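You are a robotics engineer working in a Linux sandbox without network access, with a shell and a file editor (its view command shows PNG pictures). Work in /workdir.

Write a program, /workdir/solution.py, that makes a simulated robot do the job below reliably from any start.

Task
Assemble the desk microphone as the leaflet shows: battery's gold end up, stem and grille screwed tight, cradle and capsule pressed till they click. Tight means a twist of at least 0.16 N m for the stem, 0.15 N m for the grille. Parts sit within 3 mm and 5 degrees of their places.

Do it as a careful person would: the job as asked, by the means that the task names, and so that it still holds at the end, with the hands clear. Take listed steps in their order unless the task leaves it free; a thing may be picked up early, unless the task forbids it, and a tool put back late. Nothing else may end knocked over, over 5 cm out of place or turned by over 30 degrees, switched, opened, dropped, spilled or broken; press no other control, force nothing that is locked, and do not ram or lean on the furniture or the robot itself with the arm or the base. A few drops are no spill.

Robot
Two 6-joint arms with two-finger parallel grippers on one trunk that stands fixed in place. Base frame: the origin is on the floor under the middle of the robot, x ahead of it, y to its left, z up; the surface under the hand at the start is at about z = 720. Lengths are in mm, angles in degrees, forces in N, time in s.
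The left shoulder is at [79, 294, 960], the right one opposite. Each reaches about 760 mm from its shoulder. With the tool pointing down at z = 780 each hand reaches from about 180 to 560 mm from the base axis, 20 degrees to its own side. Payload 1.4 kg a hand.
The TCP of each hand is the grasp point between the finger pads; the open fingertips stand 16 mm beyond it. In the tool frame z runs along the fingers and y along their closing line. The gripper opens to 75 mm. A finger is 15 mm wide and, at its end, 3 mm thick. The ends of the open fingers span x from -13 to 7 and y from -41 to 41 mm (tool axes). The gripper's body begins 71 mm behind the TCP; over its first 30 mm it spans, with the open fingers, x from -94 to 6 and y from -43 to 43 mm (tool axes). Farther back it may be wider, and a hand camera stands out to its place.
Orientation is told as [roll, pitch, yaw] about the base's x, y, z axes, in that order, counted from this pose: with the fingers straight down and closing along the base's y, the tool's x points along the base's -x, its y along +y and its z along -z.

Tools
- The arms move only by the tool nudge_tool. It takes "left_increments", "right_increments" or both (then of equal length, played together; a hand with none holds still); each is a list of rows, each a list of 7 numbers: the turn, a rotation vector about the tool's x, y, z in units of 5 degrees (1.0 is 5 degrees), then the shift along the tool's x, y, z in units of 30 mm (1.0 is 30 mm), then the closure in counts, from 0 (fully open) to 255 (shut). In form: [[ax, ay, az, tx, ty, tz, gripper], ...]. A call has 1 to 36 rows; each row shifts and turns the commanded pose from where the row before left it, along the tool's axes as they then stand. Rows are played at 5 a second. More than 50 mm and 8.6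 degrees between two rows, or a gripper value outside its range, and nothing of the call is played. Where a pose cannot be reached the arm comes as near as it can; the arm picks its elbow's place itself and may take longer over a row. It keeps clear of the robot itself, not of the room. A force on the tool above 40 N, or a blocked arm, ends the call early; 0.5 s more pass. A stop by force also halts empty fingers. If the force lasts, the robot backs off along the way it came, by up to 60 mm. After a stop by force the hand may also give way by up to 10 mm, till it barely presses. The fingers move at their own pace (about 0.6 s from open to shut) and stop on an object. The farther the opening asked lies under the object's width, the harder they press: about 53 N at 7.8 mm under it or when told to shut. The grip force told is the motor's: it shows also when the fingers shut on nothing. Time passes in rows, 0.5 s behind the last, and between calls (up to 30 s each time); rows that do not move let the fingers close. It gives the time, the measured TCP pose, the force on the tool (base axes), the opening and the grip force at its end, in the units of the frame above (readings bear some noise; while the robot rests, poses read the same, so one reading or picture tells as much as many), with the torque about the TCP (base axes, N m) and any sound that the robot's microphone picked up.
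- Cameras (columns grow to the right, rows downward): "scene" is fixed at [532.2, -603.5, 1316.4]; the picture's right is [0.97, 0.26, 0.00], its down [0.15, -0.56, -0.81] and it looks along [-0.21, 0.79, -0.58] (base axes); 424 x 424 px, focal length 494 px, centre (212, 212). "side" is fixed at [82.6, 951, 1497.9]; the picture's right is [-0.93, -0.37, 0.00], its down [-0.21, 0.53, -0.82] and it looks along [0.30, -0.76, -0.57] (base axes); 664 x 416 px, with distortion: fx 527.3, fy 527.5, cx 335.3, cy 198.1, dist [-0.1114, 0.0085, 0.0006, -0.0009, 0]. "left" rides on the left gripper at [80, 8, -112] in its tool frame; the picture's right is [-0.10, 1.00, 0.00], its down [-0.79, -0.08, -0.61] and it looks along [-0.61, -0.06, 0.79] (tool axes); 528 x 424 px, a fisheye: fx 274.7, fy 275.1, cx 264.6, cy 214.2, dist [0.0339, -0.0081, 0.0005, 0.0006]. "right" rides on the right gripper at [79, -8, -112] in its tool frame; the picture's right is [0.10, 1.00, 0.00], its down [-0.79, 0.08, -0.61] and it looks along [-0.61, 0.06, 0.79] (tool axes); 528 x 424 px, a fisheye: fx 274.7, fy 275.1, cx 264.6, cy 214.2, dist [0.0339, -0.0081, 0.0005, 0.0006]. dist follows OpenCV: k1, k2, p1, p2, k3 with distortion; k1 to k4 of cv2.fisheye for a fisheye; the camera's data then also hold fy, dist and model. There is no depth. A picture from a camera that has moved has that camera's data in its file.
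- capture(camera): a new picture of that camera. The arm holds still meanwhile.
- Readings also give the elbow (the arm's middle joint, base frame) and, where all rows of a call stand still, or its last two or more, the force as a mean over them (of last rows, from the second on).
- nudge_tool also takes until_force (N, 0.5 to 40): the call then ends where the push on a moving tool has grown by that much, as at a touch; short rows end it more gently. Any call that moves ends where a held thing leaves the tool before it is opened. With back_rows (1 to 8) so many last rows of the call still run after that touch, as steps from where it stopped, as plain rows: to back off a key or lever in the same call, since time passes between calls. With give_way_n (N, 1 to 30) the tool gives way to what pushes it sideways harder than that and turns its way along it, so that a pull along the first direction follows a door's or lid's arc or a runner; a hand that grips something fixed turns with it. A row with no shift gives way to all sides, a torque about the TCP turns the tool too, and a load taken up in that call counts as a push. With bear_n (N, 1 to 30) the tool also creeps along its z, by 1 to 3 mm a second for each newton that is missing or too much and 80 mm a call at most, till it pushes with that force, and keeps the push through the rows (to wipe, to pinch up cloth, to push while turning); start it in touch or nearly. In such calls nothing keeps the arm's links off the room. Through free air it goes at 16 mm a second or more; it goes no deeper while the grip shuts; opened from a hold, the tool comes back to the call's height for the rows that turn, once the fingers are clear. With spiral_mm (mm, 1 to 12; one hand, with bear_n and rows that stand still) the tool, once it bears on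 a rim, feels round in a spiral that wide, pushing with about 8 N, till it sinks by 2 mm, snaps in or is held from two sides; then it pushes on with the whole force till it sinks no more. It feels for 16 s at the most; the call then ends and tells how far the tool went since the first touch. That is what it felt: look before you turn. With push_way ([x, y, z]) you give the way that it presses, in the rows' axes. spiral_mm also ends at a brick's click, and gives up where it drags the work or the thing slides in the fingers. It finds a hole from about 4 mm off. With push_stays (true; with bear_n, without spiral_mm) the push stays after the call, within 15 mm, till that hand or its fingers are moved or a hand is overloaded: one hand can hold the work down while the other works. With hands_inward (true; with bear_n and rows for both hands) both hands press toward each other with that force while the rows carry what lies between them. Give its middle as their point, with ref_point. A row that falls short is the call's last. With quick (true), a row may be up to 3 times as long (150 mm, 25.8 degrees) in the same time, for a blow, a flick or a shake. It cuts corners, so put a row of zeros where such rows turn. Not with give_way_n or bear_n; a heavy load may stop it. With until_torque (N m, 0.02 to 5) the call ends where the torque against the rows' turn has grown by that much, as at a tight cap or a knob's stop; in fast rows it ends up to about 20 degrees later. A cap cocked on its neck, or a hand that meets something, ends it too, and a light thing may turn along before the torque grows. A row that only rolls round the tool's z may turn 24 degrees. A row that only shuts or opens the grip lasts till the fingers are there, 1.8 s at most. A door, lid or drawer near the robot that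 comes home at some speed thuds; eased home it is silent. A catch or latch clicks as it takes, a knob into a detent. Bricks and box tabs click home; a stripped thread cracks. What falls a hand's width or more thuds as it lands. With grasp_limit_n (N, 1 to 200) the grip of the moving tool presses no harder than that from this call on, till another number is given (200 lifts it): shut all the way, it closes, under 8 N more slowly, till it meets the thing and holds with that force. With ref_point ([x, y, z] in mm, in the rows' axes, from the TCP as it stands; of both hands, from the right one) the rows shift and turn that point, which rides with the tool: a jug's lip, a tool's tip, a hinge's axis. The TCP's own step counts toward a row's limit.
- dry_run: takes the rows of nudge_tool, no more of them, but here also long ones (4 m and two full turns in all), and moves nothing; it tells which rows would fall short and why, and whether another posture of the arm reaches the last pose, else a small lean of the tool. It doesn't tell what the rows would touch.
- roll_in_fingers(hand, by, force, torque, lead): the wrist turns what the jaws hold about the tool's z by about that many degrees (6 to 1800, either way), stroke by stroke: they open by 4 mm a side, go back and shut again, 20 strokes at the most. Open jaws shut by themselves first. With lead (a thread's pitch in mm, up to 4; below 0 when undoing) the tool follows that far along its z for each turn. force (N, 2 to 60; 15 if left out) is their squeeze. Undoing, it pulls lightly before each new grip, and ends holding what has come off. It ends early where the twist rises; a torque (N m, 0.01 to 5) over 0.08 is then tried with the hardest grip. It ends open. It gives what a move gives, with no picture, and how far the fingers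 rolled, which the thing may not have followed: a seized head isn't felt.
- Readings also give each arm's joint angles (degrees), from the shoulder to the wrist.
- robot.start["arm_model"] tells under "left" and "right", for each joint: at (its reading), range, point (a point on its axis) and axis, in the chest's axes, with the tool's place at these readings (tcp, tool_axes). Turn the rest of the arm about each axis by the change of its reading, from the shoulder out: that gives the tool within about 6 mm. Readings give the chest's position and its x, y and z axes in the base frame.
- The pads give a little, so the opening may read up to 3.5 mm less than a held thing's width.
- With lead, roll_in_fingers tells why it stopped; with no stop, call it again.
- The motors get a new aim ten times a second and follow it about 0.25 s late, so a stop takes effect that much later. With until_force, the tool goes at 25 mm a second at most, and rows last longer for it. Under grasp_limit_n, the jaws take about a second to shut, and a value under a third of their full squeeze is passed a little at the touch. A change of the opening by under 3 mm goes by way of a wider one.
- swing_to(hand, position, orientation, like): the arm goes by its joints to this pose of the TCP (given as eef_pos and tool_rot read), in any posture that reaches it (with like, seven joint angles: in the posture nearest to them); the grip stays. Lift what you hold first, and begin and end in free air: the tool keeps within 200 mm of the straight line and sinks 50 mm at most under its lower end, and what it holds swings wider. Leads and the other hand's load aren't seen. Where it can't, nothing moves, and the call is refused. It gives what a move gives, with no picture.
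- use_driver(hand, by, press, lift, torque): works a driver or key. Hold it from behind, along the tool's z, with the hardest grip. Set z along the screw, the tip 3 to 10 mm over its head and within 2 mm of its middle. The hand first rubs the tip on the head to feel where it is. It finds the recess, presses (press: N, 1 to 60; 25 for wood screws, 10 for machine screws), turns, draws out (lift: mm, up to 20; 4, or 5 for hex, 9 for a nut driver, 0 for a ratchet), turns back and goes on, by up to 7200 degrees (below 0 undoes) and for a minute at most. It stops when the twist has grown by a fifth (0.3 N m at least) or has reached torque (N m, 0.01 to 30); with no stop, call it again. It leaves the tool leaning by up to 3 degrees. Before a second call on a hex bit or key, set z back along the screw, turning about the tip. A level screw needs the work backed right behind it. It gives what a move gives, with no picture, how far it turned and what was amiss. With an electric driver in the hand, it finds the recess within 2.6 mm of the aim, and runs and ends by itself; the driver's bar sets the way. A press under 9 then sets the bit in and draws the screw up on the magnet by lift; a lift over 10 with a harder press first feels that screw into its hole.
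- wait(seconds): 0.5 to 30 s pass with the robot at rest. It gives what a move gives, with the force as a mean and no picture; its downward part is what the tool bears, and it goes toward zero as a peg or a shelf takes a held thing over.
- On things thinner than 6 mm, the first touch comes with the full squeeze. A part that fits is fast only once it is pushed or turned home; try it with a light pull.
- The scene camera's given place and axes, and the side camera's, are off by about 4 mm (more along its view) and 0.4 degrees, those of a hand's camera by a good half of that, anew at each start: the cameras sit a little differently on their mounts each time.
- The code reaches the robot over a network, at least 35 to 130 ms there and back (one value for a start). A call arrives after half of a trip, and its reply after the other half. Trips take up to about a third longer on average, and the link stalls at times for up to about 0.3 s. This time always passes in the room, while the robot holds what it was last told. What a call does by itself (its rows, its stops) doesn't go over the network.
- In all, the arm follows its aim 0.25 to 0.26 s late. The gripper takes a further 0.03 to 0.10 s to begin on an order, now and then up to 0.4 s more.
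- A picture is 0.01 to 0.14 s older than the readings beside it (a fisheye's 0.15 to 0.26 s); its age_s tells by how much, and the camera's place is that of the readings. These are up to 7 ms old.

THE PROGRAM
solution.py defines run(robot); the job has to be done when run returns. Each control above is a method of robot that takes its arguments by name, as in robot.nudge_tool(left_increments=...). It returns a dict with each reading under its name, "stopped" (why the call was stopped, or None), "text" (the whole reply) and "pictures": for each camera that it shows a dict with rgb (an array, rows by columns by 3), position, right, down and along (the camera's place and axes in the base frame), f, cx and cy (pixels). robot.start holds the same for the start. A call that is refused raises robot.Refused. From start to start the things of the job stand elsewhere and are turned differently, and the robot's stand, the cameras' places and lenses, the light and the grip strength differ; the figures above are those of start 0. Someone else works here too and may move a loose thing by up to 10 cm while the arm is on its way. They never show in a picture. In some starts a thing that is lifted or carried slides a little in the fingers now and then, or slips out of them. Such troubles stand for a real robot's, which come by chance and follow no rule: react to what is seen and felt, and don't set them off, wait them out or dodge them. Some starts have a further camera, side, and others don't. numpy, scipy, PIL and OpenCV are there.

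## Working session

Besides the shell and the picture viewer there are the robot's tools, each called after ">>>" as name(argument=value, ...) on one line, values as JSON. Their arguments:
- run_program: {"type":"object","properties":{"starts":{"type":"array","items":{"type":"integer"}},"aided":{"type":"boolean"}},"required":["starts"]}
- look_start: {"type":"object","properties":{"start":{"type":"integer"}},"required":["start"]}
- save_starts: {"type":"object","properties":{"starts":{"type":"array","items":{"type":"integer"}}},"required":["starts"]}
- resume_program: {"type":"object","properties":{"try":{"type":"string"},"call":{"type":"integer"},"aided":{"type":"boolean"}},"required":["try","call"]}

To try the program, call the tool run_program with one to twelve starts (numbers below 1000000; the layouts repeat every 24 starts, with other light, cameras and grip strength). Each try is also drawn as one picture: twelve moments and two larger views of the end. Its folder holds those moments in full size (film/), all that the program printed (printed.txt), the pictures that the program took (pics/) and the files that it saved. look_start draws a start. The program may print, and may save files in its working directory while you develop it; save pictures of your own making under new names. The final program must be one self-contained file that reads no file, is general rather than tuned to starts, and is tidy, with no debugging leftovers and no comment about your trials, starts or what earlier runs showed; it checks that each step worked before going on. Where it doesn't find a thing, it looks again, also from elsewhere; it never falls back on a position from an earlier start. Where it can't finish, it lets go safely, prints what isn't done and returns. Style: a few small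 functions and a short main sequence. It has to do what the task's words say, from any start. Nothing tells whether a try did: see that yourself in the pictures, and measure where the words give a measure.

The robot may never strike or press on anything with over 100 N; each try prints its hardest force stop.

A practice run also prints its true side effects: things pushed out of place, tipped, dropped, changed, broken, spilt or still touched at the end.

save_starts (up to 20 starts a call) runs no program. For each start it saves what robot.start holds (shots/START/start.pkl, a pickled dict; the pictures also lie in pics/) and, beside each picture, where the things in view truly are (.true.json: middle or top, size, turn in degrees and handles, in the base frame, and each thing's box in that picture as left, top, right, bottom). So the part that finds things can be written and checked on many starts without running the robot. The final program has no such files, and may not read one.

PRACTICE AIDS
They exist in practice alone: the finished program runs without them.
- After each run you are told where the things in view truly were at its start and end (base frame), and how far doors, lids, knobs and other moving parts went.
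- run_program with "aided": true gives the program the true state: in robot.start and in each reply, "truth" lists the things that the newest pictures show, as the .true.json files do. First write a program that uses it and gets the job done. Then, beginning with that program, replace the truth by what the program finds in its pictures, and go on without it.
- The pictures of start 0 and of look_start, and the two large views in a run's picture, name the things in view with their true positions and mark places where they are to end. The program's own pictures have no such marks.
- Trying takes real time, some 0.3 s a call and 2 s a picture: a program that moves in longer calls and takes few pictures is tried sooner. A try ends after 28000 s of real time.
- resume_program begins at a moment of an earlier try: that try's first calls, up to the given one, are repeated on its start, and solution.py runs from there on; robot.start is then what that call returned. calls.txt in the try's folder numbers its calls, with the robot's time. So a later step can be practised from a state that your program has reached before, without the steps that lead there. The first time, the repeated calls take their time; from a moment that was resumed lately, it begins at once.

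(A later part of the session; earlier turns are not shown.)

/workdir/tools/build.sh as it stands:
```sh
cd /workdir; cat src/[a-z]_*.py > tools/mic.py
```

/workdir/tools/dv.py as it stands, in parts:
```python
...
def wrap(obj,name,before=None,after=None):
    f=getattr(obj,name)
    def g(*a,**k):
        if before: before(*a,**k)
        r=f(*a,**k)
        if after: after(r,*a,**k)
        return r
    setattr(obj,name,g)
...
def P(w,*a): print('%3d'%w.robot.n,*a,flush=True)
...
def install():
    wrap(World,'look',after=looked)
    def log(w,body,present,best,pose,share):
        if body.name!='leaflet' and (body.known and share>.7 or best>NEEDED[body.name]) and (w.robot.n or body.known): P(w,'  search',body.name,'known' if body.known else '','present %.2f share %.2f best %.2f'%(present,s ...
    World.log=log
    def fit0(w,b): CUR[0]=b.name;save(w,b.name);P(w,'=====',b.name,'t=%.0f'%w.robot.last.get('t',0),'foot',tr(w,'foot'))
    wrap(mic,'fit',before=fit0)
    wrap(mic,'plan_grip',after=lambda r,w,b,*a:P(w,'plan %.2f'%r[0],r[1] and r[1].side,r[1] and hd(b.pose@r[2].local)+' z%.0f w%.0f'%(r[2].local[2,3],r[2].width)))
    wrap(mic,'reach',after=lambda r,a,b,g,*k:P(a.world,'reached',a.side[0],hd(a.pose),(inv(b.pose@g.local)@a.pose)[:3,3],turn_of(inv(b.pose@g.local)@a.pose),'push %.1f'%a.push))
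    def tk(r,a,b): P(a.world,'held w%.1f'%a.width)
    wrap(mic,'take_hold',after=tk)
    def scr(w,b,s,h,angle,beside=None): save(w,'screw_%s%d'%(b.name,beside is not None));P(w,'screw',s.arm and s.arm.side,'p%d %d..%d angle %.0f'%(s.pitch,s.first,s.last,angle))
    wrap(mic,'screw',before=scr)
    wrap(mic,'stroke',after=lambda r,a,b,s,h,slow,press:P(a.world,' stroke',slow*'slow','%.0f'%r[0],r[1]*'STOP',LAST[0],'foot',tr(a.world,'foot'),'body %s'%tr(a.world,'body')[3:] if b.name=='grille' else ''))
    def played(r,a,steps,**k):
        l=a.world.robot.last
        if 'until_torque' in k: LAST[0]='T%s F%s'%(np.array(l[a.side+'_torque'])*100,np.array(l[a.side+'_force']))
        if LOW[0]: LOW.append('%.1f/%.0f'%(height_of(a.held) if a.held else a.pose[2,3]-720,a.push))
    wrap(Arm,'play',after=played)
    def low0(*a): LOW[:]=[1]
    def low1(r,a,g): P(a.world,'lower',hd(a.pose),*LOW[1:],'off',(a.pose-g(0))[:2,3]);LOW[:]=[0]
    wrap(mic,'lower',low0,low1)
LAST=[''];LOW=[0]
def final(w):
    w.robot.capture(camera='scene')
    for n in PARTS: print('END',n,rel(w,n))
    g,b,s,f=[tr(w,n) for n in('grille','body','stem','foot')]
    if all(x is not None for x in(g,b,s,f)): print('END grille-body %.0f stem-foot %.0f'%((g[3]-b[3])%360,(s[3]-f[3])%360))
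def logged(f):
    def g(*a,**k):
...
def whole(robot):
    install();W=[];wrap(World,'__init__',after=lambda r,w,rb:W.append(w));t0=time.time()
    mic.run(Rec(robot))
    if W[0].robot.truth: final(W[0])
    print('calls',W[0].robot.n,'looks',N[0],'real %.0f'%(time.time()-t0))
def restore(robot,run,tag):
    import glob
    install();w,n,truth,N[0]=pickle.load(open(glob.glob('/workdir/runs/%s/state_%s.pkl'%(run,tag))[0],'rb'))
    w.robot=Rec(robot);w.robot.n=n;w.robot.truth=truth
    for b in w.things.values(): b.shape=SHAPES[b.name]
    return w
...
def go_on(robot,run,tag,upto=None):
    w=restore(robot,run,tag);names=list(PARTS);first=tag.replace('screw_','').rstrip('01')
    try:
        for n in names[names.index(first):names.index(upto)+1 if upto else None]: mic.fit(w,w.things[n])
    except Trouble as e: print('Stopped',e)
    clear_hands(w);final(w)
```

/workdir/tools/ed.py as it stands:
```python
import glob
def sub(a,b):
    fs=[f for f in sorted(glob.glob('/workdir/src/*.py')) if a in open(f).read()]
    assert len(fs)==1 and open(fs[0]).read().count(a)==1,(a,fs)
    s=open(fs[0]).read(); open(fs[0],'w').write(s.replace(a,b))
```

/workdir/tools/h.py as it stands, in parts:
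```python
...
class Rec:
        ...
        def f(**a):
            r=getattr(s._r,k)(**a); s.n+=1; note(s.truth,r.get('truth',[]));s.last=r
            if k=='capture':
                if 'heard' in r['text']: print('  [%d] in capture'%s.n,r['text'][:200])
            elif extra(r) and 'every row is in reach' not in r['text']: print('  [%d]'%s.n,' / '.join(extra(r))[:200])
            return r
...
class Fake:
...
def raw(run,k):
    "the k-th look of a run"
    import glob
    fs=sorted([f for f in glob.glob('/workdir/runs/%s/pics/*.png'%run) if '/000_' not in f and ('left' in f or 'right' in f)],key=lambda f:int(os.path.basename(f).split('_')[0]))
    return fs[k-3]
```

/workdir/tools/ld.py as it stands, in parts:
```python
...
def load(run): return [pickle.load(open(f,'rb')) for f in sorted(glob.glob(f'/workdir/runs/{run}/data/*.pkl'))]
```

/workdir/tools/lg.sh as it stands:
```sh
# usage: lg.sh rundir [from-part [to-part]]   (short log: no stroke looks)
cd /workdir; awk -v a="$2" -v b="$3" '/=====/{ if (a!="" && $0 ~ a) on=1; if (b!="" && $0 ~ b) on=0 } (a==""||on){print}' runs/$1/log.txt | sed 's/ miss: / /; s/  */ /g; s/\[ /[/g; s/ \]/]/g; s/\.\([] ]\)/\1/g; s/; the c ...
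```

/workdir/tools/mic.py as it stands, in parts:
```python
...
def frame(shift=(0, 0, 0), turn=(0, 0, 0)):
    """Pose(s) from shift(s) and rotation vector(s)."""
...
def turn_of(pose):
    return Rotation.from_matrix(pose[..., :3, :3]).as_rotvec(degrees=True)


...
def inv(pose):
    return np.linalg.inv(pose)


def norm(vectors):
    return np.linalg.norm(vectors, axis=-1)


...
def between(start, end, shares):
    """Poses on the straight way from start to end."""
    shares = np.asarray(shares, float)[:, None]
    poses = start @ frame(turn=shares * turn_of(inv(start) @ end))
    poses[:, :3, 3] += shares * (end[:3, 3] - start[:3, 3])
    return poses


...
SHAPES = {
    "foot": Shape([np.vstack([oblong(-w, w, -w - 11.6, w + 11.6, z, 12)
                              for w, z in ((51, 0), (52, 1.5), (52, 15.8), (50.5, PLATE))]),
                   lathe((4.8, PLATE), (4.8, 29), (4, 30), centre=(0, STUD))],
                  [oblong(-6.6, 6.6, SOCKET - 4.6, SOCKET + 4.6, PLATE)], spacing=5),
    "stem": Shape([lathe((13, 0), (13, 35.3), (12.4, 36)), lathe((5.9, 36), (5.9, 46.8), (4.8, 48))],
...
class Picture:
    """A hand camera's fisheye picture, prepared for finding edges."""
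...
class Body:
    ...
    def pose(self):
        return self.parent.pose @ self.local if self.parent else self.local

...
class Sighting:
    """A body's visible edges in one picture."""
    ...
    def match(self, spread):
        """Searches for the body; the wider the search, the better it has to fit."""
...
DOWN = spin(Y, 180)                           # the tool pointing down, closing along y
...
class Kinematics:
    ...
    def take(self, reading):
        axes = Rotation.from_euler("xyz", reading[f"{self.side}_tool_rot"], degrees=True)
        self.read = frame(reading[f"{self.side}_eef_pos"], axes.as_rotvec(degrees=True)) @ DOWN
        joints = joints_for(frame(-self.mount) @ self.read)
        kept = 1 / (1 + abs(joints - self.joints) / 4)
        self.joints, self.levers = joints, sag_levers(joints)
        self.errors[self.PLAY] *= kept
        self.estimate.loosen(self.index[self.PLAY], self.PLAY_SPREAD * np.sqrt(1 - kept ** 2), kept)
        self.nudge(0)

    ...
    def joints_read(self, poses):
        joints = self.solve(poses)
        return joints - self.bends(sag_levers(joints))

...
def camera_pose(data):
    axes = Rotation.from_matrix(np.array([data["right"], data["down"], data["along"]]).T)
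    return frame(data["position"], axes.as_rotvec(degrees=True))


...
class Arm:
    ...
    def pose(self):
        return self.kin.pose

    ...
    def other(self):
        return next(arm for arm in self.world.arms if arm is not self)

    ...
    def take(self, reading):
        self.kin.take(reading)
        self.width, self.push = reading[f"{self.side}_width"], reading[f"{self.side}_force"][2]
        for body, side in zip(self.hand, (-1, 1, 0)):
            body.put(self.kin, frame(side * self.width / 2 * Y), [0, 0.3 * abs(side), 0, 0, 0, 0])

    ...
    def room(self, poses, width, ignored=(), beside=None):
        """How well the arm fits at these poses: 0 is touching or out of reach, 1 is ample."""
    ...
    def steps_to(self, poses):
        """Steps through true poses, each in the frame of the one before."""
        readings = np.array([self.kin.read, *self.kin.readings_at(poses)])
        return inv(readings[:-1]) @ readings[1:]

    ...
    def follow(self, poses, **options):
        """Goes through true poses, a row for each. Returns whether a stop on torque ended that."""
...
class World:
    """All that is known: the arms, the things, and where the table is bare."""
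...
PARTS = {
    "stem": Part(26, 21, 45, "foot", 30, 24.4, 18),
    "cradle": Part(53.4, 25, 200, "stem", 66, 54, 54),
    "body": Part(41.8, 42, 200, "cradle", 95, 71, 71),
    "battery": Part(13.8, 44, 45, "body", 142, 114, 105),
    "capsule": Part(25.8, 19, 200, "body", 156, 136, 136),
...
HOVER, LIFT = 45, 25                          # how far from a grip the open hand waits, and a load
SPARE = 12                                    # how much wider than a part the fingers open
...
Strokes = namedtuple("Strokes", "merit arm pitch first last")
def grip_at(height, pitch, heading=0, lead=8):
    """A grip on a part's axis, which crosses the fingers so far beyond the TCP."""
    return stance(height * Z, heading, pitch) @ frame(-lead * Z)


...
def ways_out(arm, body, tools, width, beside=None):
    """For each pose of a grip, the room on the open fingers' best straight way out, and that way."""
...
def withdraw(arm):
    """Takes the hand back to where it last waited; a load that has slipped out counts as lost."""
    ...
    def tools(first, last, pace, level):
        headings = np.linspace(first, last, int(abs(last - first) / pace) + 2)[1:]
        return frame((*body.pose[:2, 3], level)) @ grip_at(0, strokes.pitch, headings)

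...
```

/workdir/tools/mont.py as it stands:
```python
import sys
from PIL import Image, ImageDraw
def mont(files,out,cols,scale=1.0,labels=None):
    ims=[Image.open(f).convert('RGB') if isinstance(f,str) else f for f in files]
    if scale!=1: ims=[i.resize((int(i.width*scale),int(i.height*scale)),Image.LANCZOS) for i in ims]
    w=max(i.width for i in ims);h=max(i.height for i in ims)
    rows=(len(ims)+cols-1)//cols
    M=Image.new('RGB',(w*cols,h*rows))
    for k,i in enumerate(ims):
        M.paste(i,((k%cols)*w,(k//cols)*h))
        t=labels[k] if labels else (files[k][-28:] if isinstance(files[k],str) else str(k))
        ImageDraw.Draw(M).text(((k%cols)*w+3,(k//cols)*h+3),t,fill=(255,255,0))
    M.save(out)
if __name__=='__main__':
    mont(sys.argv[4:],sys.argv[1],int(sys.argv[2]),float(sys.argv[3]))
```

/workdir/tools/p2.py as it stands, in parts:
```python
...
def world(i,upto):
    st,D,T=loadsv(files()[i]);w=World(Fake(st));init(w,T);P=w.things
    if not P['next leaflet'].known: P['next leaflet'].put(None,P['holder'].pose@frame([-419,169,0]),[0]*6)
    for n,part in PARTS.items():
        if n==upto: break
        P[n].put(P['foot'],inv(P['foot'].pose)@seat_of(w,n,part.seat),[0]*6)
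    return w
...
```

```bash
cd /workdir; sh tools/lg.sh 039_start49 | cut -c1-150 | head -50; echo; sh tools/lg.sh 039_start50 | cut -c1-150 | head -70
```

```text
 0 look1 l - 
 0 look2 r stem 0.68/0.93 miss:hold true [406 113 0 105 0] est [412 113.7 0]
 0 ===== stem t=0 foot [543 82 0 -40 0]
 5 look3 l stem 0.66/0.85 true [406 113 0 105 0] est [410.4 113.4 0]
 5 search sleeve present 0.00 share 1.00 best 1.40 [736.7 -36.1] [730 -31 0 -95 0]
 5 search capsule present 0.00 share 1.00 best 1.52 [571.6 -20] [562 -21 0 38 0]
 8 look4 l stem 0.60/0.81 true [406 113 0 105 0] est [410 112.4 0]
 11 look5 l - true [406 113 0 105 0] est [410.5 112.3 0]
 11 search foot present 0.00 share 1.00 best 1.56 [542 73.6] [543 82 0 -40 0]
 14 look6 l stem 0.62/0.83 true [406 113 0 105 0] est [409.3 112.6 0]
 17 look7 l stem 0.65/0.79 true [406 113 0 105 0] est [409.6 112.5 0]
 17 search grille present 0.00 share 1.00 best 1.27 [632.4 -61.5] [631 -70 0 46 0]
 17 plan 0.89 left p-12 h-5 z29 w26
 21 look8 l stem 0.74/0.70 true [406 113 0 105 0] est [409.5 113.1 0]
 25 look9 l stem 0.74/0.74 true [406 113 0 105 0] est [409.7 113.2 0]
 30 reached l p-12 h-5 [0.4 0.3 -0.7] [-0.1 0.2 -0.1] push 0.8
 31 held w24.9
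 34 look10 l stem 0.69/0.77 true [403 113 22 106 1] est [406.3 113.3 23.7]
 38 look11 l stem 0.77/0.63 miss:crad,slee true [2.6 -1.8] z59 tilt0 yaw-19 | est [4 -0.3] z63.2 tilt1
 43 look12 l stem 0.78/0.68 true [-0.4 -2.8] z43 tilt1 yaw-19 | est [0.4 -1.4] z44.7 tilt1
 46 look13 l stem 0.78/0.71 true [-1.4 -0.8] z31 tilt1 yaw-19 | est [-0.9 0.3] z32.6 tilt0
 54 lower p-13 h-129 32.7/-1 29.3/-1 25.7/1 25.7/1 24.7/3 25.1/5 24.0/6 23.5/8 off [-0.4 0.6]
 60 look14 l stem 0.67/0.67 miss:hand true [-0.4 0.2] z24 tilt0 yaw-19 | est [-0.1 0.3] z25.3 tilt0
 60 screw left p10 80..-30 angle 2600
stem: the left arm can't reach that far
 62 screw left p10 45..-125 angle 2600
stem: the left arm can't reach that far
 64 screw left p10 55..-115 angle 2600
stem: the left arm can't reach that far
 66 screw left p10 80..-90 angle 2600
stem: the left arm can't reach that far
 68 screw left p10 50..-120 angle 2600
stem: the left arm can't reach that far
 70 screw left p10 30..-130 angle 2600
 75 look15 l stem 0.66/0.69 true [-0.4 0.2] z24 tilt0 yaw-19 | est [-0.2 0.3] z25.0 tilt0
stem: the left arm can't reach that far
Stopped: the left arm can't reach that far
Not done: stem, cradle, body, battery, capsule, sleeve, grille, shield
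END stem true [-0.4 0.2] z24 tilt0 yaw-19 | est [-0.2 0.3] z25.0 tilt0
END cradle true [-238.4 52.2] z0 tilt0 yaw151 | est [-239.7 49.7] z0.0 tilt0
END body true [-136.4 -58.8] z0 tilt0 yaw-85 | est [-135.6 -60.6] z0.0 tilt0
END battery true [-94.4 -146.8] z0 tilt0 yaw-84 | est [-91.5 -148.8] z0.0 tilt0
END capsule true [11.6 -111.8] z0 tilt0 yaw38 | est [14.2 -111.9] z0.0 tilt0
END sleeve true [179.6 -121.8] z0 tilt0 yaw-95 | est [181.9 -120.4] z0.0 tilt0
END grille true [80.6 -160.8] z0 tilt0 yaw46 | est [85.2 -161.5] z0.0 tilt0
END shield true [-82.1 159.6] z4 tilt0 yaw-45 | est [-84 159.3] z3.6 tilt1
END grille-body 131 stem-foot 21
calls 80 looks 15 real 170

 0 look1 l - 
 0 look2 r - 
 0 ===== stem t=0 foot [497 -2 0 -73 0]
 5 look3 l - 
 5 search foot present 0.00 share 1.00 best 1.72 [499.1 -13.4] [497 -2 0 -73 0]
 8 look4 l - 
 13 look5 r - 
 18 look6 l - 
 21 look7 l - 
 26 look8 r - 
 29 look9 r - 
 29 search stem present 0.00 share 1.00 best 1.27 [623.7 101.4] [621 105 0 -16 0]
 34 look10 l stem 0.23/0.13! true [621 105 0 -16 0] est [623.2 101.5 0]
 34 search holder present 0.00 share 1.00 best 1.43 [557.2 135.8] [550 141 4 -90 0]
 34 plan 0.42 left p51 h-80 z26 w26
 38 look11 l stem 0.57/0.71 miss:body true [621 105 0 -16 0] est [618.2 105.2 0]
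 38 search foot known present 1.01 share 0.92 best 0.00 [497 -2 0 -73 0]
 38 search body known present 0.96 share 0.81 best 0.95 [484.9 -156.6] [488 -136 0 68 0]
 38 search grille known present 0.79 share 0.89 best 0.68 [576.7 190.1] [531 -211 0 154 0]
 38 search stem known present 0.95 share 0.93 best 0.90 [613.3 149.8] [621 105 0 -16 0]
 41 look12 l stem 0.56/0.53 true [621 105 0 -16 0] est [618.3 105.1 0]
 45 reached l p51 h-80 [0.4 -0.1 0.1] [-0.1 -0 -0.3] push 0.6
 46 held w24.6
 49 look13 l stem 0.62/0.61 true [619 106 18 -16 1] est [616.2 106.3 18.1]
 52 look14 l stem 0.75/0.72 true [-2 4.6] z59 tilt1 yaw31 | est [-2.6 5.2] z60.1 tilt1
 57 look15 l stem 0.75/0.67 miss:shie true [0 -0.4] z43 tilt1 yaw31 | est [-0.2 -0.1] z43.9 tilt0
 60 look16 l stem 0.69/0.61 true [2 -0.4] z37 tilt1 yaw31 | est [0.9 -0.3] z37.3 tilt1
 65 lower p52 h-32 32.1/1 29.3/1 29.0/4 29.0/6 28.4/10 off [0.6 -1]
stem: it doesn't go in
 72 look17 r - true [237 399 228 73 51] est [211.8 401.6 242.8]
 72 search holder known present 0.97 share 0.88 best 0.97 [552.7 141.7] [550 141 4 -90 0]
 72 search grille present 0.00 share 1.00 best 1.39 [524.7 -213.1] [531 -211 0 154 0]
 78 look18 l stem 0.74/0.66 miss:shie true [-1 1.6] z55 tilt1 yaw51 | est [-0.4 2.1] z55.3 tilt0
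 82 look19 l stem 0.74/0.66 true [1 1.6] z42 tilt1 yaw51 | est [0.6 1.8] z42.3 tilt0
 85 look20 l stem 0.71/0.62 miss:shie true [1 0.6] z35 tilt1 yaw51 | est [0.8 0.7] z35.6 tilt0
 89 lower p51 h-12 31.0/3 28.8/1 28.4/5 27.7/8 off [0.7 -0.5]
 94 look21 l stem 0.56/0.61 miss:shie true [0 0.6] z24 tilt0 yaw50 | est [0.2 0.4] z24.4 tilt0
 96 screw right p20 115..-45 angle 2600
 [98] right hand would fall short: row 21 (row 21: joint 4 at its end (1 is at the shoulder); short by 19.0 mm and 3.0 degrees; another posture of the
stem: the right arm can't reach that far
 99 screw right p20 110..-45 angle 2600
103 look22 r stem 0.61/0.67 true [0 0.6] z24 tilt0 yaw50 | est [0.4 0.3] z24.3 tilt0
107 look23 r stem 0.55/0.56 true [0 0.6] z24 tilt0 yaw50 | est [0.4 0.2] z24.3 tilt0
stem: the fingers don't get round the stem
115 screw right p20 110..-45 angle 2600
117 look24 r stem 0.56/0.29! miss:shie true [0 0.6] z24 tilt0 yaw50 | est [0.3 0.2] z24.3 tilt0
120 look25 r stem 0.60/0.64 true [0 0.6] z24 tilt0 yaw50 | est [0.3 0.2] z24.2 tilt0
stem: the fingers don't get round the stem
128 screw right p20 110..-45 angle 2600
130 look26 r stem 0.63/0.68 true [0 0.6] z24 tilt0 yaw50 | est [0.2 0.1] z24.2 tilt0
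134 look27 r stem 0.58/0.65 true [0 0.6] z24 tilt0 yaw50 | est [0.2 0.1] z24.2 tilt0
stem: the fingers don't get round the stem
142 screw right p20 115..-45 angle 2600
146 look28 r stem 0.58/0.73 true [0 0.6] z24 tilt0 yaw50 | est [0.2 0] z24.2 tilt0
stem: the right arm can't reach that far
Stopped: the right arm can't reach that far
Not done: stem, cradle, body, battery, capsule, sleeve, grille, shield
END stem true [0 0.6] z24 tilt0 yaw50 | est [0.2 0] z24.2 tilt0
END cradle true [-87 197.6] z0 tilt0 yaw3 | est [-88.3 199.7] z0.0 tilt0
END body true [-20 -137.4] z0 tilt0 yaw68 | est [-19 -139.5] z0.0 tilt0
END battery true [4 152.6] z0 tilt0 yaw121 | est [3.6 154.5] z0.0 tilt0
END capsule true [-37 100.6] z0 tilt0 yaw-112 | est [-37.8 101.7] z0.0 tilt0
END sleeve true [100 -118.4] z0 tilt0 yaw104 | est [101.8 -119.5] z0.0 tilt0
END grille true [23 -212.4] z0 tilt0 yaw154 | est [24.1 -215] z0.0 tilt0
END shield true [97.5 156.6] z4 tilt0 yaw-90 | est [98.5 161.4] z3.6 tilt2
END grille-body 86 stem-foot 123
calls 151 looks 28 real 334
```

```bash
cd /workdir; sh tools/lg.sh 039_start51 grille | grep -B8 -A8 "steps farther" | cut -c1-170; echo; sh tools/lg.sh 039_start48 shield | cut -c1-150 | head -30; uptime; nproc
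```

```text
409 stroke 169 T[-4 6 3] F[0.6 -2.5 6.7] foot [321 86 0 -125 0] body [81 0]
410 look69 l gril 0.75/0.82 true [-0.4 -0.4] z135 tilt0 yaw-4 | est [0.3 0.5] z135.2 tilt0
415 stroke 169 T[5 15 8] F[-3.3 0.5 5.2] foot [321 86 0 -125 0] body [74 0]
416 look70 l gril 0.74/0.83 true [-0.4 -0.4] z134 tilt0 yaw-174 | est [0.3 0.4] z134.6 tilt0
421 stroke 169 T[1 0 9] F[-5.3 2.2 5.5] foot [321 86 0 -125 0] body [67 0]
422 look71 l gril 0.75/0.84 true [-0.4 -0.4] z134 tilt0 yaw17 | est [0.3 0.4] z134.2 tilt0
427 stroke 168 T[6 20 6] F[0.8 -2 7] foot [321 86 0 -125 0] body [-13 0]
428 look72 l gril 0.76/0.84 true [-0.4 -0.4] z134 tilt0 yaw-152 | est [0.3 0.5] z133.8 tilt0
grille: row 1 steps farther than a row can; nothing moved
435 screw left p0 30..-140 angle 338
439 look73 l gril 0.67/0.81 true [0.6 -0.4] z134 tilt0 yaw40 | est [0.4 0.3] z134.0 tilt0
443 look74 l gril 0.72/0.87 true [0.6 -0.4] z134 tilt0 yaw40 | est [0.3 0.3] z133.9 tilt0
448 reached l p-0 h30 [-0.2 -0.3 -0.7] [0.1 0 -0.1] push 0.8
453 stroke 170 T[-5 10 9] F[0 -0.8 6.4] foot [321 86 0 -125 0] body [10 0]
454 look75 l gril 0.74/0.75 true [0.6 -0.4] z134 tilt0 yaw-130 | est [0.4 0.3] z134.0 tilt0
459 stroke 168 T[-2 17 10] F[0.4 -2.2 6.7] foot [321 86 0 -125 0] body [-159 0]
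460 look76 l gril 0.74/0.84 true [0.6 0.6] z133 tilt0 yaw62 | est [0.4 0.4] z134.0 tilt0

556 ===== shield t=0 foot [370 20 0 9 0]
556 plan 0.84 left p22 h-91 z157 w8
shield: the right arm has no clear way
556 plan 0.77 left p22 h-91 z157 w8
563 look93 l shie 0.65/0.52 true [500 141 4 -90 0] est [505.6 135.1 4.1]
567 look94 l shie 0.67/0.52 true [500 141 4 -90 0] est [505.6 135.2 4.1]
571 reached l p22 h-91 [0.2 -0.8 2.2] [0.2 -0 0.2] push -0.5
572 held w6.2
575 look95 l shie 0.65/0.59 true [498 141 26 -90 1] est [503.2 136.9 25.5]
579 look96 l shie 0.66/0.67 miss:stem true [-3.3 -2.1] z45 tilt1 yaw8 | est [-3.4 -1.4] z45.9 tilt0
583 look97 l shie 0.67/0.66 true [0.7 -0.1] z31 tilt0 yaw9 | est [1 -0.6] z33.3 tilt0
587 look98 l shie 0.62/0.63 true [-0.3 0.9] z21 tilt1 yaw9 | est [-0.2 1.2] z22.6 tilt0
595 lower p23 h9 20.0/1 13.0/0 11.6/-0 6.6/2 5.5/4 5.3/4 4.9/6 4.8/6 off [2.1 0.2]
600 look99 l shie 0.70/0.78 true [-0.3 -0.1] z4 tilt0 yaw9 | est [0.7 0.1] z4.1 tilt0
The microphone is assembled.
END stem true [-0.2 -0.4] z18 tilt0 yaw127 | est [0.2 0.1] z17.5 tilt0
END cradle true [-0.2 -0.4] z54 tilt0 yaw113 | est [0 0.3] z55.0 tilt1
END body true [-0.2 0.6] z71 tilt0 yaw-44 | est [0 0.6] z70.3 tilt0
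END battery true [-0.2 0.6] z105 tilt0 yaw94 | est [0.7 0.7] z104.5 tilt1
END capsule true [-0.2 0.6] z136 tilt0 yaw155 | est [-0.3 0.2] z136.1 tilt0
END sleeve true [-0.2 0.6] z142 tilt0 yaw-44 | est [-0.1 0.2] z141.9 tilt1
END grille true [-0.2 0.6] z133 tilt0 yaw167 | est [0.3 1] z134.0 tilt0
END shield true [-0.3 -0.1] z4 tilt0 yaw9 | est [0.7 0.1] z4.1 tilt0
END grille-body 211 stem-foot 118
calls 603 looks 99 real 1446
 11:53:56 up  7:19,  0 users,  load average: 0.01, 0.01, 0.00
2
```

```bash
cd /workdir; sed -n '100,118p' runs/039_start50/calls.txt | cut -c1-260; grep -n -A12 "look23" runs/039_start50/log.txt | cut -c1-250; cat > /tmp/v1.py <<'E'
from dv import *
w,n,truth,_=pickle.load(open('runs/039_start50/state_screw_stem0.pkl','rb'))
for b in w.things.values(): b.shape=SHAPES[b.name]
w.failures=0
b=w.things['stem'];a=w.arms[1]
for h in(115,110,100,80,40,0,-45):
    t=frame(b.pose[:3,3])@grip_at(23,20,h)
    print(h,a.kin.joints_read(t),a.room(t[None],38,[b],(a.other.rest,75)),ways_out(a,b,t[None],26))
E
tools/py /tmp/v1.py
```

```text
100 171.6 s nudge_tool
101 171.7 s dry_run
102 178.5 s nudge_tool
103 178.6 s capture
104 181.2 s nudge_tool
105 182.0 s nudge_tool
106 182.8 s nudge_tool
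107 182.9 s capture
108 184.0 s nudge_tool
109 184.9 s nudge_tool
110 185.7 s nudge_tool
111 186.5 s nudge_tool
112 187.5 s nudge_tool
113 188.3 s nudge_tool
114 189.3 s nudge_tool
115 190.6 s nudge_tool
116 191.6 s nudge_tool
117 191.7 s capture
118 194.1 s nudge_tool
43:107  look23 r stem 0.55/0.56 miss: true [0.  0.6] z24 tilt0 yaw50 | est [0.4 0.2] z24.3 tilt0
44-stem: the fingers don't get round the stem
45-115 screw right p20 110..-45 angle 2600
46-117  look24 r stem 0.56/0.29! miss:shie true [0.  0.6] z24 tilt0 yaw50 | est [0.3 0.2] z24.3 tilt0
47-120  look25 r stem 0.60/0.64 miss: true [0.  0.6] z24 tilt0 yaw50 | est [0.3 0.2] z24.2 tilt0
48-stem: the fingers don't get round the stem
49-128 screw right p20 110..-45 angle 2600
50-130  look26 r stem 0.63/0.68 miss: true [0.  0.6] z24 tilt0 yaw50 | est [0.2 0.1] z24.2 tilt0
51-134  look27 r stem 0.58/0.65 miss: true [0.  0.6] z24 tilt0 yaw50 | est [0.2 0.1] z24.2 tilt0
52-stem: the fingers don't get round the stem
53-142 screw right p20 115..-45 angle 2600
54-146  look28 r stem 0.58/0.73 miss: true [0.  0.6] z24 tilt0 yaw50 | est [0.2 0. ] z24.2 tilt0
55-stem: the right arm can't reach that far
115 [ 33.   77.7 -66.  -17.7  20.1  82. ] [0.6] (array([0.]), array([[ 0.1, -0.3,  0.9]]))
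110 [ 33.   74.  -58.4 -23.4  19.8  76.6] [1.] (array([0.5]), array([[ 0.1, -0.3,  0.9]]))
100 [ 33.1  69.5 -49.4 -31.4  18.7  66. ] [1.] (array([1.]), array([[ 0.1, -0.3,  0.9]]))
80 [ 33.5  64.3 -38.6 -42.8  14.7  45.2] [1.] (array([1.]), array([[-0.1, -0.3,  0.9]]))
40 [ 34.7  60.3 -30.3 -53.1   2.1   5.4] [1.] (array([1.]), array([[-0.3, -0.2,  0.9]]))
0 [ 36.1  62.5 -34.9 -47.3 -11.4 -33.9] [1.] (array([1.]), array([[-0.3, -0. ,  0.9]]))
-45 [ 36.9  76.8 -64.1 -19.  -19.8 -80.9] [0.7] (array([0.]), array([[-0.2,  0.2,  0.9]]))
```

```bash
cd /workdir; cat > /tmp/e1.py <<'E'
from ed import sub
sub('''        steps = self.steps_to(poses)
        for first in range(0, len(steps), 36):
''','''        poses = np.vstack([self.straight_to(poses[0], 45, 8), poses[1:]])
        steps = self.steps_to(poses)
        for first in range(0, len(steps), 36):
''')
sub('''    def line(self, goal):
        way = inv(self.pose) @ goal
        count = int(max(norm(way[:3, 3]) / 12, norm(turn_of(way)) / 5)) + 1
        self.follow(between(self.pose, goal, np.arange(1, count + 1) / count))
''','''    def straight_to(self, goal, shift, turn):
        """Poses on the straight way to a goal, at most such a shift and turn apart."""
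        way = inv(self.pose) @ goal
        count = int(max(norm(way[:3, 3]) / shift, norm(turn_of(way)) / turn)) + 1
        return between(self.pose, goal, np.arange(1, count + 1) / count)

    def line(self, goal):
        self.follow(self.straight_to(goal, 12, 5))
''')
sub('''        for first in np.flatnonzero(room > 0.15):
            least = np.minimum.accumulate(room[first:first + longest // 5 + 1])
''','''        firsts = np.flatnonzero(room > 0.15)
        for first, entry in zip(firsts, ways_out(arm, body, tools[firsts], width, beside)[0]):
            least = np.minimum.accumulate(room[first:first + longest // 5 + 1]).clip(None, entry)
''')
sub('''    options, headings = [Strokes(0, None, 0, 0, 0)], np.arange(200, -201, -5)
''','''    options, headings, width = [Strokes(0, None, 0, 0, 0)], np.arange(200, -201, -5), PARTS[body.name].width
''')
sub('''arm.room(tools, PARTS[body.name].width + SPARE, [body], beside''','''arm.room(tools, width + SPARE, [body], beside''')
sub('''    if not (slow and stopped):
        arm.follow(tools(strokes.first - turned, strokes.first, 7.5, body.pose[2, 3] + height))
''','''    arm.follow(tools(strokes.first - max(turned, 8), strokes.first, 7.5, body.pose[2, 3] + height))
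''')
sub('''    arm.retreat = frame(HOVER * ways_out(arm, body, arm.pose[None], arm.grip.width, beside)[1][0]) @ arm.pose
    withdraw(arm)
''','''    withdraw(arm)
''')
E
tools/py /tmp/e1.py; sh tools/build.sh; python - <<'E'
s=open('/workdir/tools/dv.py').read()
s=s.replace("    wrap(mic,'lower',low0,low1)\n","""    wrap(mic,'lower',low0,low1)
    def cr1(r,a,goal,way,pace=12,push=6,near=.8):
        m=(goal-a.pose)[:3,3]
        if m@way>near or near<1 and norm(m)>3: P(a.world,'creep short',m,'q',a.kin.joints,*LOW[1:],'F',np.array(a.world.robot.last[a.side+'_force']))
        LOW[:]=[0]
    def cr0(*a,**k): LOW[:]=[1]
    wrap(Arm,'creep',cr0,cr1)
""")
s=s.replace("'real %.0f'%(time.time()-t0))","'real %.0f cpu %.0f'%(time.time()-t0,time.process_time()))")
s=s.replace("    for b in w.things.values(): b.shape=SHAPES[b.name]\n","    for b in w.things.values(): b.shape=SHAPES[b.name]\n    w.failures=0\n")
open('/workdir/tools/dv.py','w').write(s)
E
cat > solution.py <<'E'
import sys; sys.path.insert(0,'/workdir/tools')
import dv
def run(robot): dv.go_on(robot,'039_start50','screw_stem0','stem')
E
(sleep 100; top -b -n 1 | head -14 > /tmp/top.txt) > /dev/null 2>&1 &
```

```text
(no output)
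```

>>> resume_program(try="runs/039_start50", call=142, aided=true)

```text
start 50: the program ran to its end; ended at 420 s after 89 calls; force stops 0; side effects: none; picture: runs/040_start50/film.png
truly, at the start (base frame, mm): cast foot middle [497.0, -2.0, 735.0], turned -73.0 degrees; microphone body middle [488.0, -136.0, 755.0], turned 68.0 degrees; battery middle [512.0, 154.0, 745.0], turned 121.0 degrees; foam sleeve middle [608.0, -117.0, 736.0], turned 104.0 degrees; pop shield middle [550.0, 141.0, 812.0], turned -90.0 degrees; stem middle [621.0, 105.0, 744.0], turned -16.0 degrees; shock cradle middle [421.0, 199.0, 740.0], turned 3.0 degrees; capsule middle [471.0, 102.0, 736.0], turned -112.0 degrees; grille middle [531.0, -211.0, 743.0], turned 154.0 degrees; camera bracket middle [450.0, 377.0, 725.0], turned -94.0 degrees; link plug middle [560.0, 315.0, 740.0], turned -90.0 degrees; leaflet middle [719.0, 10.0, 867.0], turned -90.0 degrees; lock pin middle [564.0, 380.0, 727.0], turned -90.0 degrees
truly, at the end (base frame, mm): cast foot middle [498.0, 0.0, 735.0], turned -74.0 degrees; microphone body middle [488.0, -136.0, 755.0], turned 68.0 degrees; battery middle [512.0, 154.0, 745.0], turned 121.0 degrees; foam sleeve middle [608.0, -117.0, 736.0], turned 104.0 degrees; pop shield middle [550.0, 141.0, 812.0], turned -90.0 degrees; stem middle [509.0, 3.0, 762.0], turned 49.0 degrees; shock cradle middle [421.0, 199.0, 740.0], turned 3.0 degrees; capsule middle [471.0, 102.0, 736.0], turned -112.0 degrees; grille middle [531.0, -211.0, 743.0], turned 154.0 degrees; thumb nut middle [411.0, 510.0, 733.0], turned -90.0 degrees; camera bracket middle [450.0, 377.0, 725.0], turned -94.0 degrees; lock pin middle [564.0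, 380.0, 727.0], turned -90.0 degrees; lock pin middle [564.0, 435.0, 727.0], turned -90.0 degrees; link plug middle [560.0, 315.0, 740.0], turned -90.0 degrees
```

```bash
cd /workdir; cat /tmp/top.txt | cut -c1-120; sh tools/lg.sh $(ls runs | tail -1) | grep -v "^END" | cut -c1-230 | head -50
```

```text
top - 11:56:45 up  7:22,  0 users,  load average: 0.01, 0.01, 0.00
Tasks: 83 total, 1 running, 82 sleep, 0 d-sleep, 0 stopped, 0 zombie
%Cpu(s):  0.0 us,  2.4 sy,  0.0 ni, 92.9 id,  2.4 wa,  0.0 hi,  0.0 si,  2.4 st 
MiB Mem :   3984.7 total,   3616.7 free,    336.0 used,    256.9 buff/cache     
MiB Swap:      0.0 total,      0.0 free,      0.0 used.   3648.8 avail Mem 

  PID USER      PR  NI    VIRT    RES    SHR S  %CPU  %MEM     TIME+ COMMAND
    1 root      10 -10   66044  13244  10020 S   0.0   0.3   1:11.72 process_a+
    2 root      20   0       0      0      0 S   0.0   0.0   0:00.00 kthreadd
    3 root      20   0       0      0      0 S   0.0   0.0   0:00.00 pool_work+
    4 root       0 -20       0      0      0 I   0.0   0.0   0:00.00 kworker/R+
    5 root       0 -20       0      0      0 I   0.0   0.0   0:00.00 kworker/R+
    6 root       0 -20       0      0      0 I   0.0   0.0   0:00.00 kworker/R+
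    7 root       0 -20       0      0      0 I   0.0   0.0   0:00.00 kworker/R+
142 ===== stem t=216 foot [497 -2 0 -73 0]
142 screw right p20 105..-45 angle 2600
146 look28 r stem 0.18/0.10! miss:foot,hold,crad,caps,shie true [0 0.6] z24 tilt0 yaw50 | est [0.2 0.1] z24.2 tilt0
146 search foot known present 0.70 share 0.70 best 1.52 [483.2 -14.8] [497 -2 0 -73 0]
146 search holder known present 0.97 share 0.57 best 1.46 [536.1 123.1] [550 141 4 -90 0]
146 search capsule known present 0.57 share 1.00 best 1.46 [462 88.9] [471 102 0 -112 0]
150 look29 r stem 0.65/0.67 miss:hold,body,caps true [0 0.6] z24 tilt0 yaw50 | est [0.3 0.1] z24.2 tilt0
154 reached r p20 h103 [0.4 -0.5 -0.5] [-0.2 0.1 0.1] push 1.8
160 stroke 147 T[-19 18 9] F[-6 -4.6 5] foot [497 -2 0 -73 0] 
161 look30 r stem 0.71/0.75 miss:body true [0 0.6] z24 tilt0 yaw-97 | est [0.2 0.1] z24.0 tilt0
167 stroke 148 T[-4 0 3] F[2.8 3.8 3.3] foot [497 -2 0 -73 0] 
168 look31 r stem 0.69/0.78 miss:body true [0 0.6] z23 tilt0 yaw124 | est [0.2 0.3] z23.6 tilt0
173 stroke 147 T[-13 7 6] F[-5.2 -3.4 6] foot [496 -2 0 -73 0] 
174 look32 r stem 0.71/0.80 miss:body true [0 0.6] z22 tilt0 yaw-25 | est [0.2 0.3] z22.6 tilt0
179 stroke 148 T[-29 28 5] F[-3.7 -1.2 6.6] foot [496 -2 0 -73 0] 
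180 look33 r stem 0.72/0.77 miss:body,crad true [0 0.6] z22 tilt0 yaw-172 | est [0.2 0.4] z22.4 tilt0
187 stroke 148 T[-12 31 8] F[-4 -3.5 6] foot [497 -2 0 -73 0] 
188 look34 r stem 0.72/0.78 miss:body,crad true [-1 0.6] z21 tilt0 yaw37 | est [0.1 0.5] z21.9 tilt1
194 stroke 148 T[-11 7 11] F[-9.7 -6.3 5.4] foot [497 -2 0 -73 0] 
195 look35 r stem 0.72/0.78 miss:body true [0 0.6] z21 tilt0 yaw-112 | est [0.3 0.5] z21.1 tilt1
200 stroke 149 T[2 1 9] F[-9.8 -7.8 5.6] foot [497 -2 0 -73 0] 
201 look36 r stem 0.71/0.79 miss:body true [0 0.6] z20 tilt0 yaw100 | est [0.2 0.5] z20.5 tilt1
207 stroke 148 T[-21 21 5] F[-4.3 -2.6 6.5] foot [497 -2 0 -73 0] 
208 look37 r stem 0.70/0.76 miss:body,crad true [0 0.6] z19 tilt0 yaw-51 | est [0.1 0.6] z20.1 tilt1
214 stroke 149 T[5 2 9] F[-9.5 -7 6.2] foot [497 -2 0 -73 0] 
215 look38 r stem 0.69/0.77 miss:body true [0 0.6] z19 tilt0 yaw161 | est [0.1 0.6] z19.3 tilt1
 [217] stopped in row 18 (right hand): the torque grew by the amount asked
219 stroke 101 STOP T[-15 16 -5] F[3.2 2.9 1.6] foot [497 -2 0 -73 0] 
220 look39 r stem 0.69/0.75 miss:body,crad true [0 0.6] z18 tilt0 yaw60 | est [0.1 0.6] z18.8 tilt1
 [222] stopped in row 11 (right hand): the torque grew by the amount asked
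224 stroke slow 13 STOP T[5 -5 -2] F[4.4 2.9 0] foot [498 0 0 -74 0] 
225 look40 r stem 0.69/0.77 true [-0.1 -0.2] z18 tilt0 yaw49 | est [0.2 0.8] z19.1 tilt1
```

```bash
cd /workdir; tools/py tools/mont.py /tmp/a.png 2 0.7 runs/040_start50/o028.jpg runs/040_start50/o029.jpg; sed -n '140,152p' runs/040_start50/calls.txt;  sed -n '140,152p' runs/039_start50/calls.txt; ls runs/040_start50/pics | head; cat runs/040_start50/pics/*_right.json | head -c 1500
```

```text
140 213.7 s nudge_tool
141 214.7 s nudge_tool
142 215.9 s nudge_tool
143 217.2 s nudge_tool
144 217.3 s dry_run
145 218.7 s nudge_tool
146 218.8 s capture
147 222.1 s nudge_tool
148 222.9 s nudge_tool
149 223.7 s nudge_tool
150 223.8 s capture
151 225.0 s nudge_tool
152 225.8 s nudge_tool
140 213.7 s nudge_tool
141 214.7 s nudge_tool
142 215.9 s nudge_tool
143 216.8 s nudge_tool
144 217.0 s dry_run
145 218.4 s nudge_tool
146 218.5 s capture
147 220.5 s nudge_tool
148 221.7 s nudge_tool
149 221.8 s dry_run
150 228.8 s nudge_tool
151 228.9 s capture
174_right.json
174_right.png
178_right.json
178_right.png
191_right.json
191_right.png
199_right.json
199_right.png
206_right.json
206_right.png
{"position": [548.3, -113.7, 902.0], "right": [-0.9294, -0.3586, -0.0876], "down": [-0.2573, 0.4588, 0.8505], "along": [-0.2647, 0.813, -0.5186], "f": 274.7, "cx": 264.6, "cy": 214.2, "fy": 275.1, "dist": [0.0339, -0.0081, 0.0005, 0.0006], "model": "fisheye", "age_s": 0.229}{"position": [537.4, -119.6, 872.1], "right": [-0.9381, -0.3397, -0.0675], "down": [-0.2343, 0.4788, 0.8461], "along": [-0.2551, 0.8095, -0.5288], "f": 274.7, "cx": 264.6, "cy": 214.2, "fy": 275.1, "dist": [0.0339, -0.0081, 0.0005, 0.0006], "model": "fisheye", "age_s": 0.225}{"position": [540.2, -107.2, 847.1], "right": [-0.936, -0.3437, -0.0765], "down":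 [-0.2434, 0.4743, 0.846], "along": [-0.2545, 0.8104, -0.5276], "f": 274.7, "cx": 264.6, "cy": 214.2, "fy": 275.1, "dist": [0.0339, -0.0081, 0.0005, 0.0006], "model": "fisheye", "age_s": 0.231}{"position": [541.7, -111.6, 845.4], "right": [-0.9381, -0.3362, -0.0833], "down": [-0.2439, 0.4709, 0.8477], "along": [-0.2458, 0.8156, -0.5238], "f": 274.7, "cx": 264.6, "cy": 214.2, "fy": 275.1, "dist": [0.0339, -0.0081, 0.0005, 0.0006], "model": "fisheye", "age_s": 0.23}{"position": [541.4, -110.7, 847.4], "right": [-0.9364, -0.3396, -0.0885], "down": [-0.2503, 0.4699, 0.8465], "along": [-0.2459, 0.8148, -0.525], "f": 274.7, "cx": 264.6, "cy": 214.2, "fy": 275.1, "dist": [0.0339, -0.0081, 0.0005, 0.0006], "model": "fisheye", "age_s": 0.234}{"position": [542.6, -108.4, 853.0], "right": [-0.9355, -0.3394, -0.0982], "down": [-0.2574, 0.4644, 0.8475], "along": [-0.24
```

View /tmp/a.png

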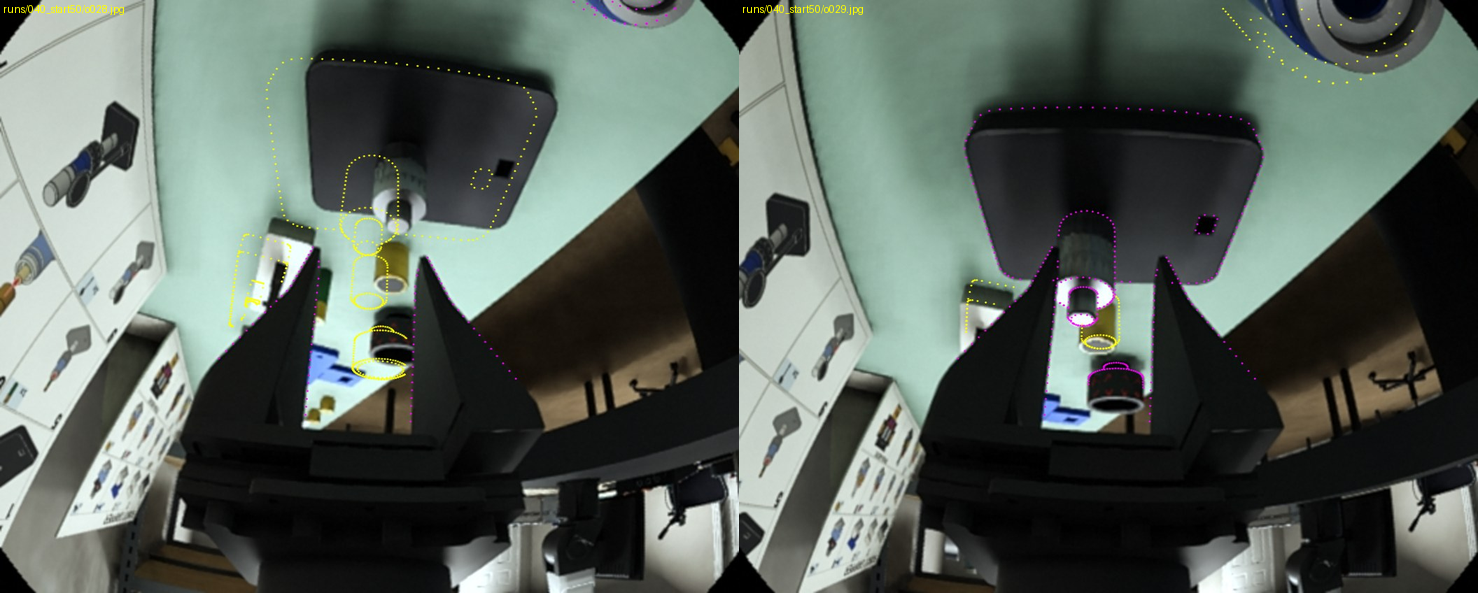

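```bash
cd /workdir; cat >> tools/h.py <<'E'
def load_pic(f):
    import json
    d=json.load(open(f.replace('.png','.json')));d['rgb']=np.array(Image.open(f).convert('RGB'));return d
def fake_take(arm,data,local0,width=None):
    "sets the arm's reading from a picture's camera pose (local0: nominal camera mount)"
    p=camera_pose(data)@inv(local0);s=arm.side
    arm.take({s+'_eef_pos':p[:3,3],s+'_tool_rot':Rotation.from_matrix((p@inv(DOWN))[:3,:3]).as_euler('xyz',degrees=True),s+'_width':width or arm.width,s+'_force':(0,0,0)})
def load_state(run,tag):
    w,n,truth,N=pickle.load(open('/workdir/runs/%s/state_%s.pkl'%(run,tag),'rb'))
    for b in w.things.values(): b.shape=SHAPES[b.name]
    w.failures=0;return w
E
cat > /tmp/v1.py <<'E'
from dv import *
w=load_state('039_start50','screw_stem0');a=w.arms[1]
st=pickle.load(open('shots/2/start.pkl','rb'));w0=World(Fake(st));L=w0.arms[1].camera.local
print(a.kin.errors,a.kin.joints)
for f in('039_start50/pics/'+os.path.basename(raw('039_start50',28)),'040_start50/pics/174_right.png','040_start50/pics/178_right.png'):
    w=load_state('039_start50','screw_stem0');a=w.arms[1]
    d=load_pic('runs/'+f);fake_take(a,d,L);print(f,a.kin.joints,d['age_s'])
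    pic=Picture(d);e0=a.kin.errors.copy()
    for n in('foot','stem','body','holder'):
        s=Sighting(w.things[n],a.camera,pic,a.hand+w.known);s.match(None);print('  ',n,len(s.points),'%.2f %.2f blur %.1f'%(s.score,s.quality,s.blur),s.seen,s.step)
        if n=='foot': s.match(np.array([8,8,3,1,1,3.]));print('   wide','%.2f %.2f blur %.1f'%(s.score,s.quality,s.blur),s.seen,s.step)
E
tools/py /tmp/v1.py
```

```text
[-0.4 -0.3 -1.3  3.6  0.  -0.1  0.   2.   0.6  0.3 10.2  0.  -0.   0.   0.  -0.  -0.2  0.   1.4 -2.2 -3.3] [ 31.3  72.7 -67.5 -14.2  19.8  78.4]
039_start50/pics/173_right.png [ 31.3  63.8 -61.9 -10.9  20.2  83.8] 0.208
   foot 106 0.83 0.95 blur 3.7 True [  3.6 -12.8  -6.9  -2.   -0.5  -0.3]
   wide 0.80 0.68 blur 11.9 True [  5.3 -12.6  -4.6   0.1  -0.8  -1.5]
   stem 132 0.28 0.17 blur 3.9 False [-6.2  0.4 -2.1  0.2  0.8 -0.4]
   body 36 0.69 0.61 blur 4.8 True [-7.7 -6.2  0.6 -0.5  1.1 -1. ]
   holder 142 0.43 0.45 blur 3.1 True [-1.  -9.9 -2.4 -1.  -0.3  0.2]
040_start50/pics/174_right.png [ 31.5  67.6 -56.1 -20.4  19.6  73.3] 0.229
   foot 100 0.26 0.16 blur 4.1 False [ 1.7 -3.8 -2.  -0.7 -0.1 -0.2]
   wide 0.55 0.42 blur 14.3 True [ 11.4 -14.2  -1.8  -0.   -0.8  -0.9]
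   stem 134 0.20 0.16 blur 4.3 False [ 1.7 -0.9 -0.1 -0.4 -0.3  0.3]
   body 30 0.54 0.53 blur 6.2 True [-5.  -5.5  0.  -0.6  0.9 -0.7]
   holder 82 0.20 0.15 blur 3.3 False [ 0.5 -0.4 -0.9  0.  -0.1  0.2]
040_start50/pics/178_right.png [ 31.6  64.8 -43.6 -29.3  19.   71.9] 0.225
   foot 93 0.76 0.59 blur 4.5 True [ 1.  -3.2  1.2 -0.7  0.1 -0.3]
   wide 0.77 0.58 blur 15.8 True [ 0.8 -3.   1.6 -1.5  1.7 -0.1]
   stem 96 0.66 0.57 blur 4.5 True [-0.4  4.6 -0.2  0.4  0.7 -0.1]
   body 51 0.78 0.69 blur 7.8 True [-4.3 -0.2  0.4 -0.2  0.6  0.1]
   holder 46 0.75 0.93 blur 3.6 True [-1.3 -3.2 -0.  -0.1 -0.2  0.2]
```

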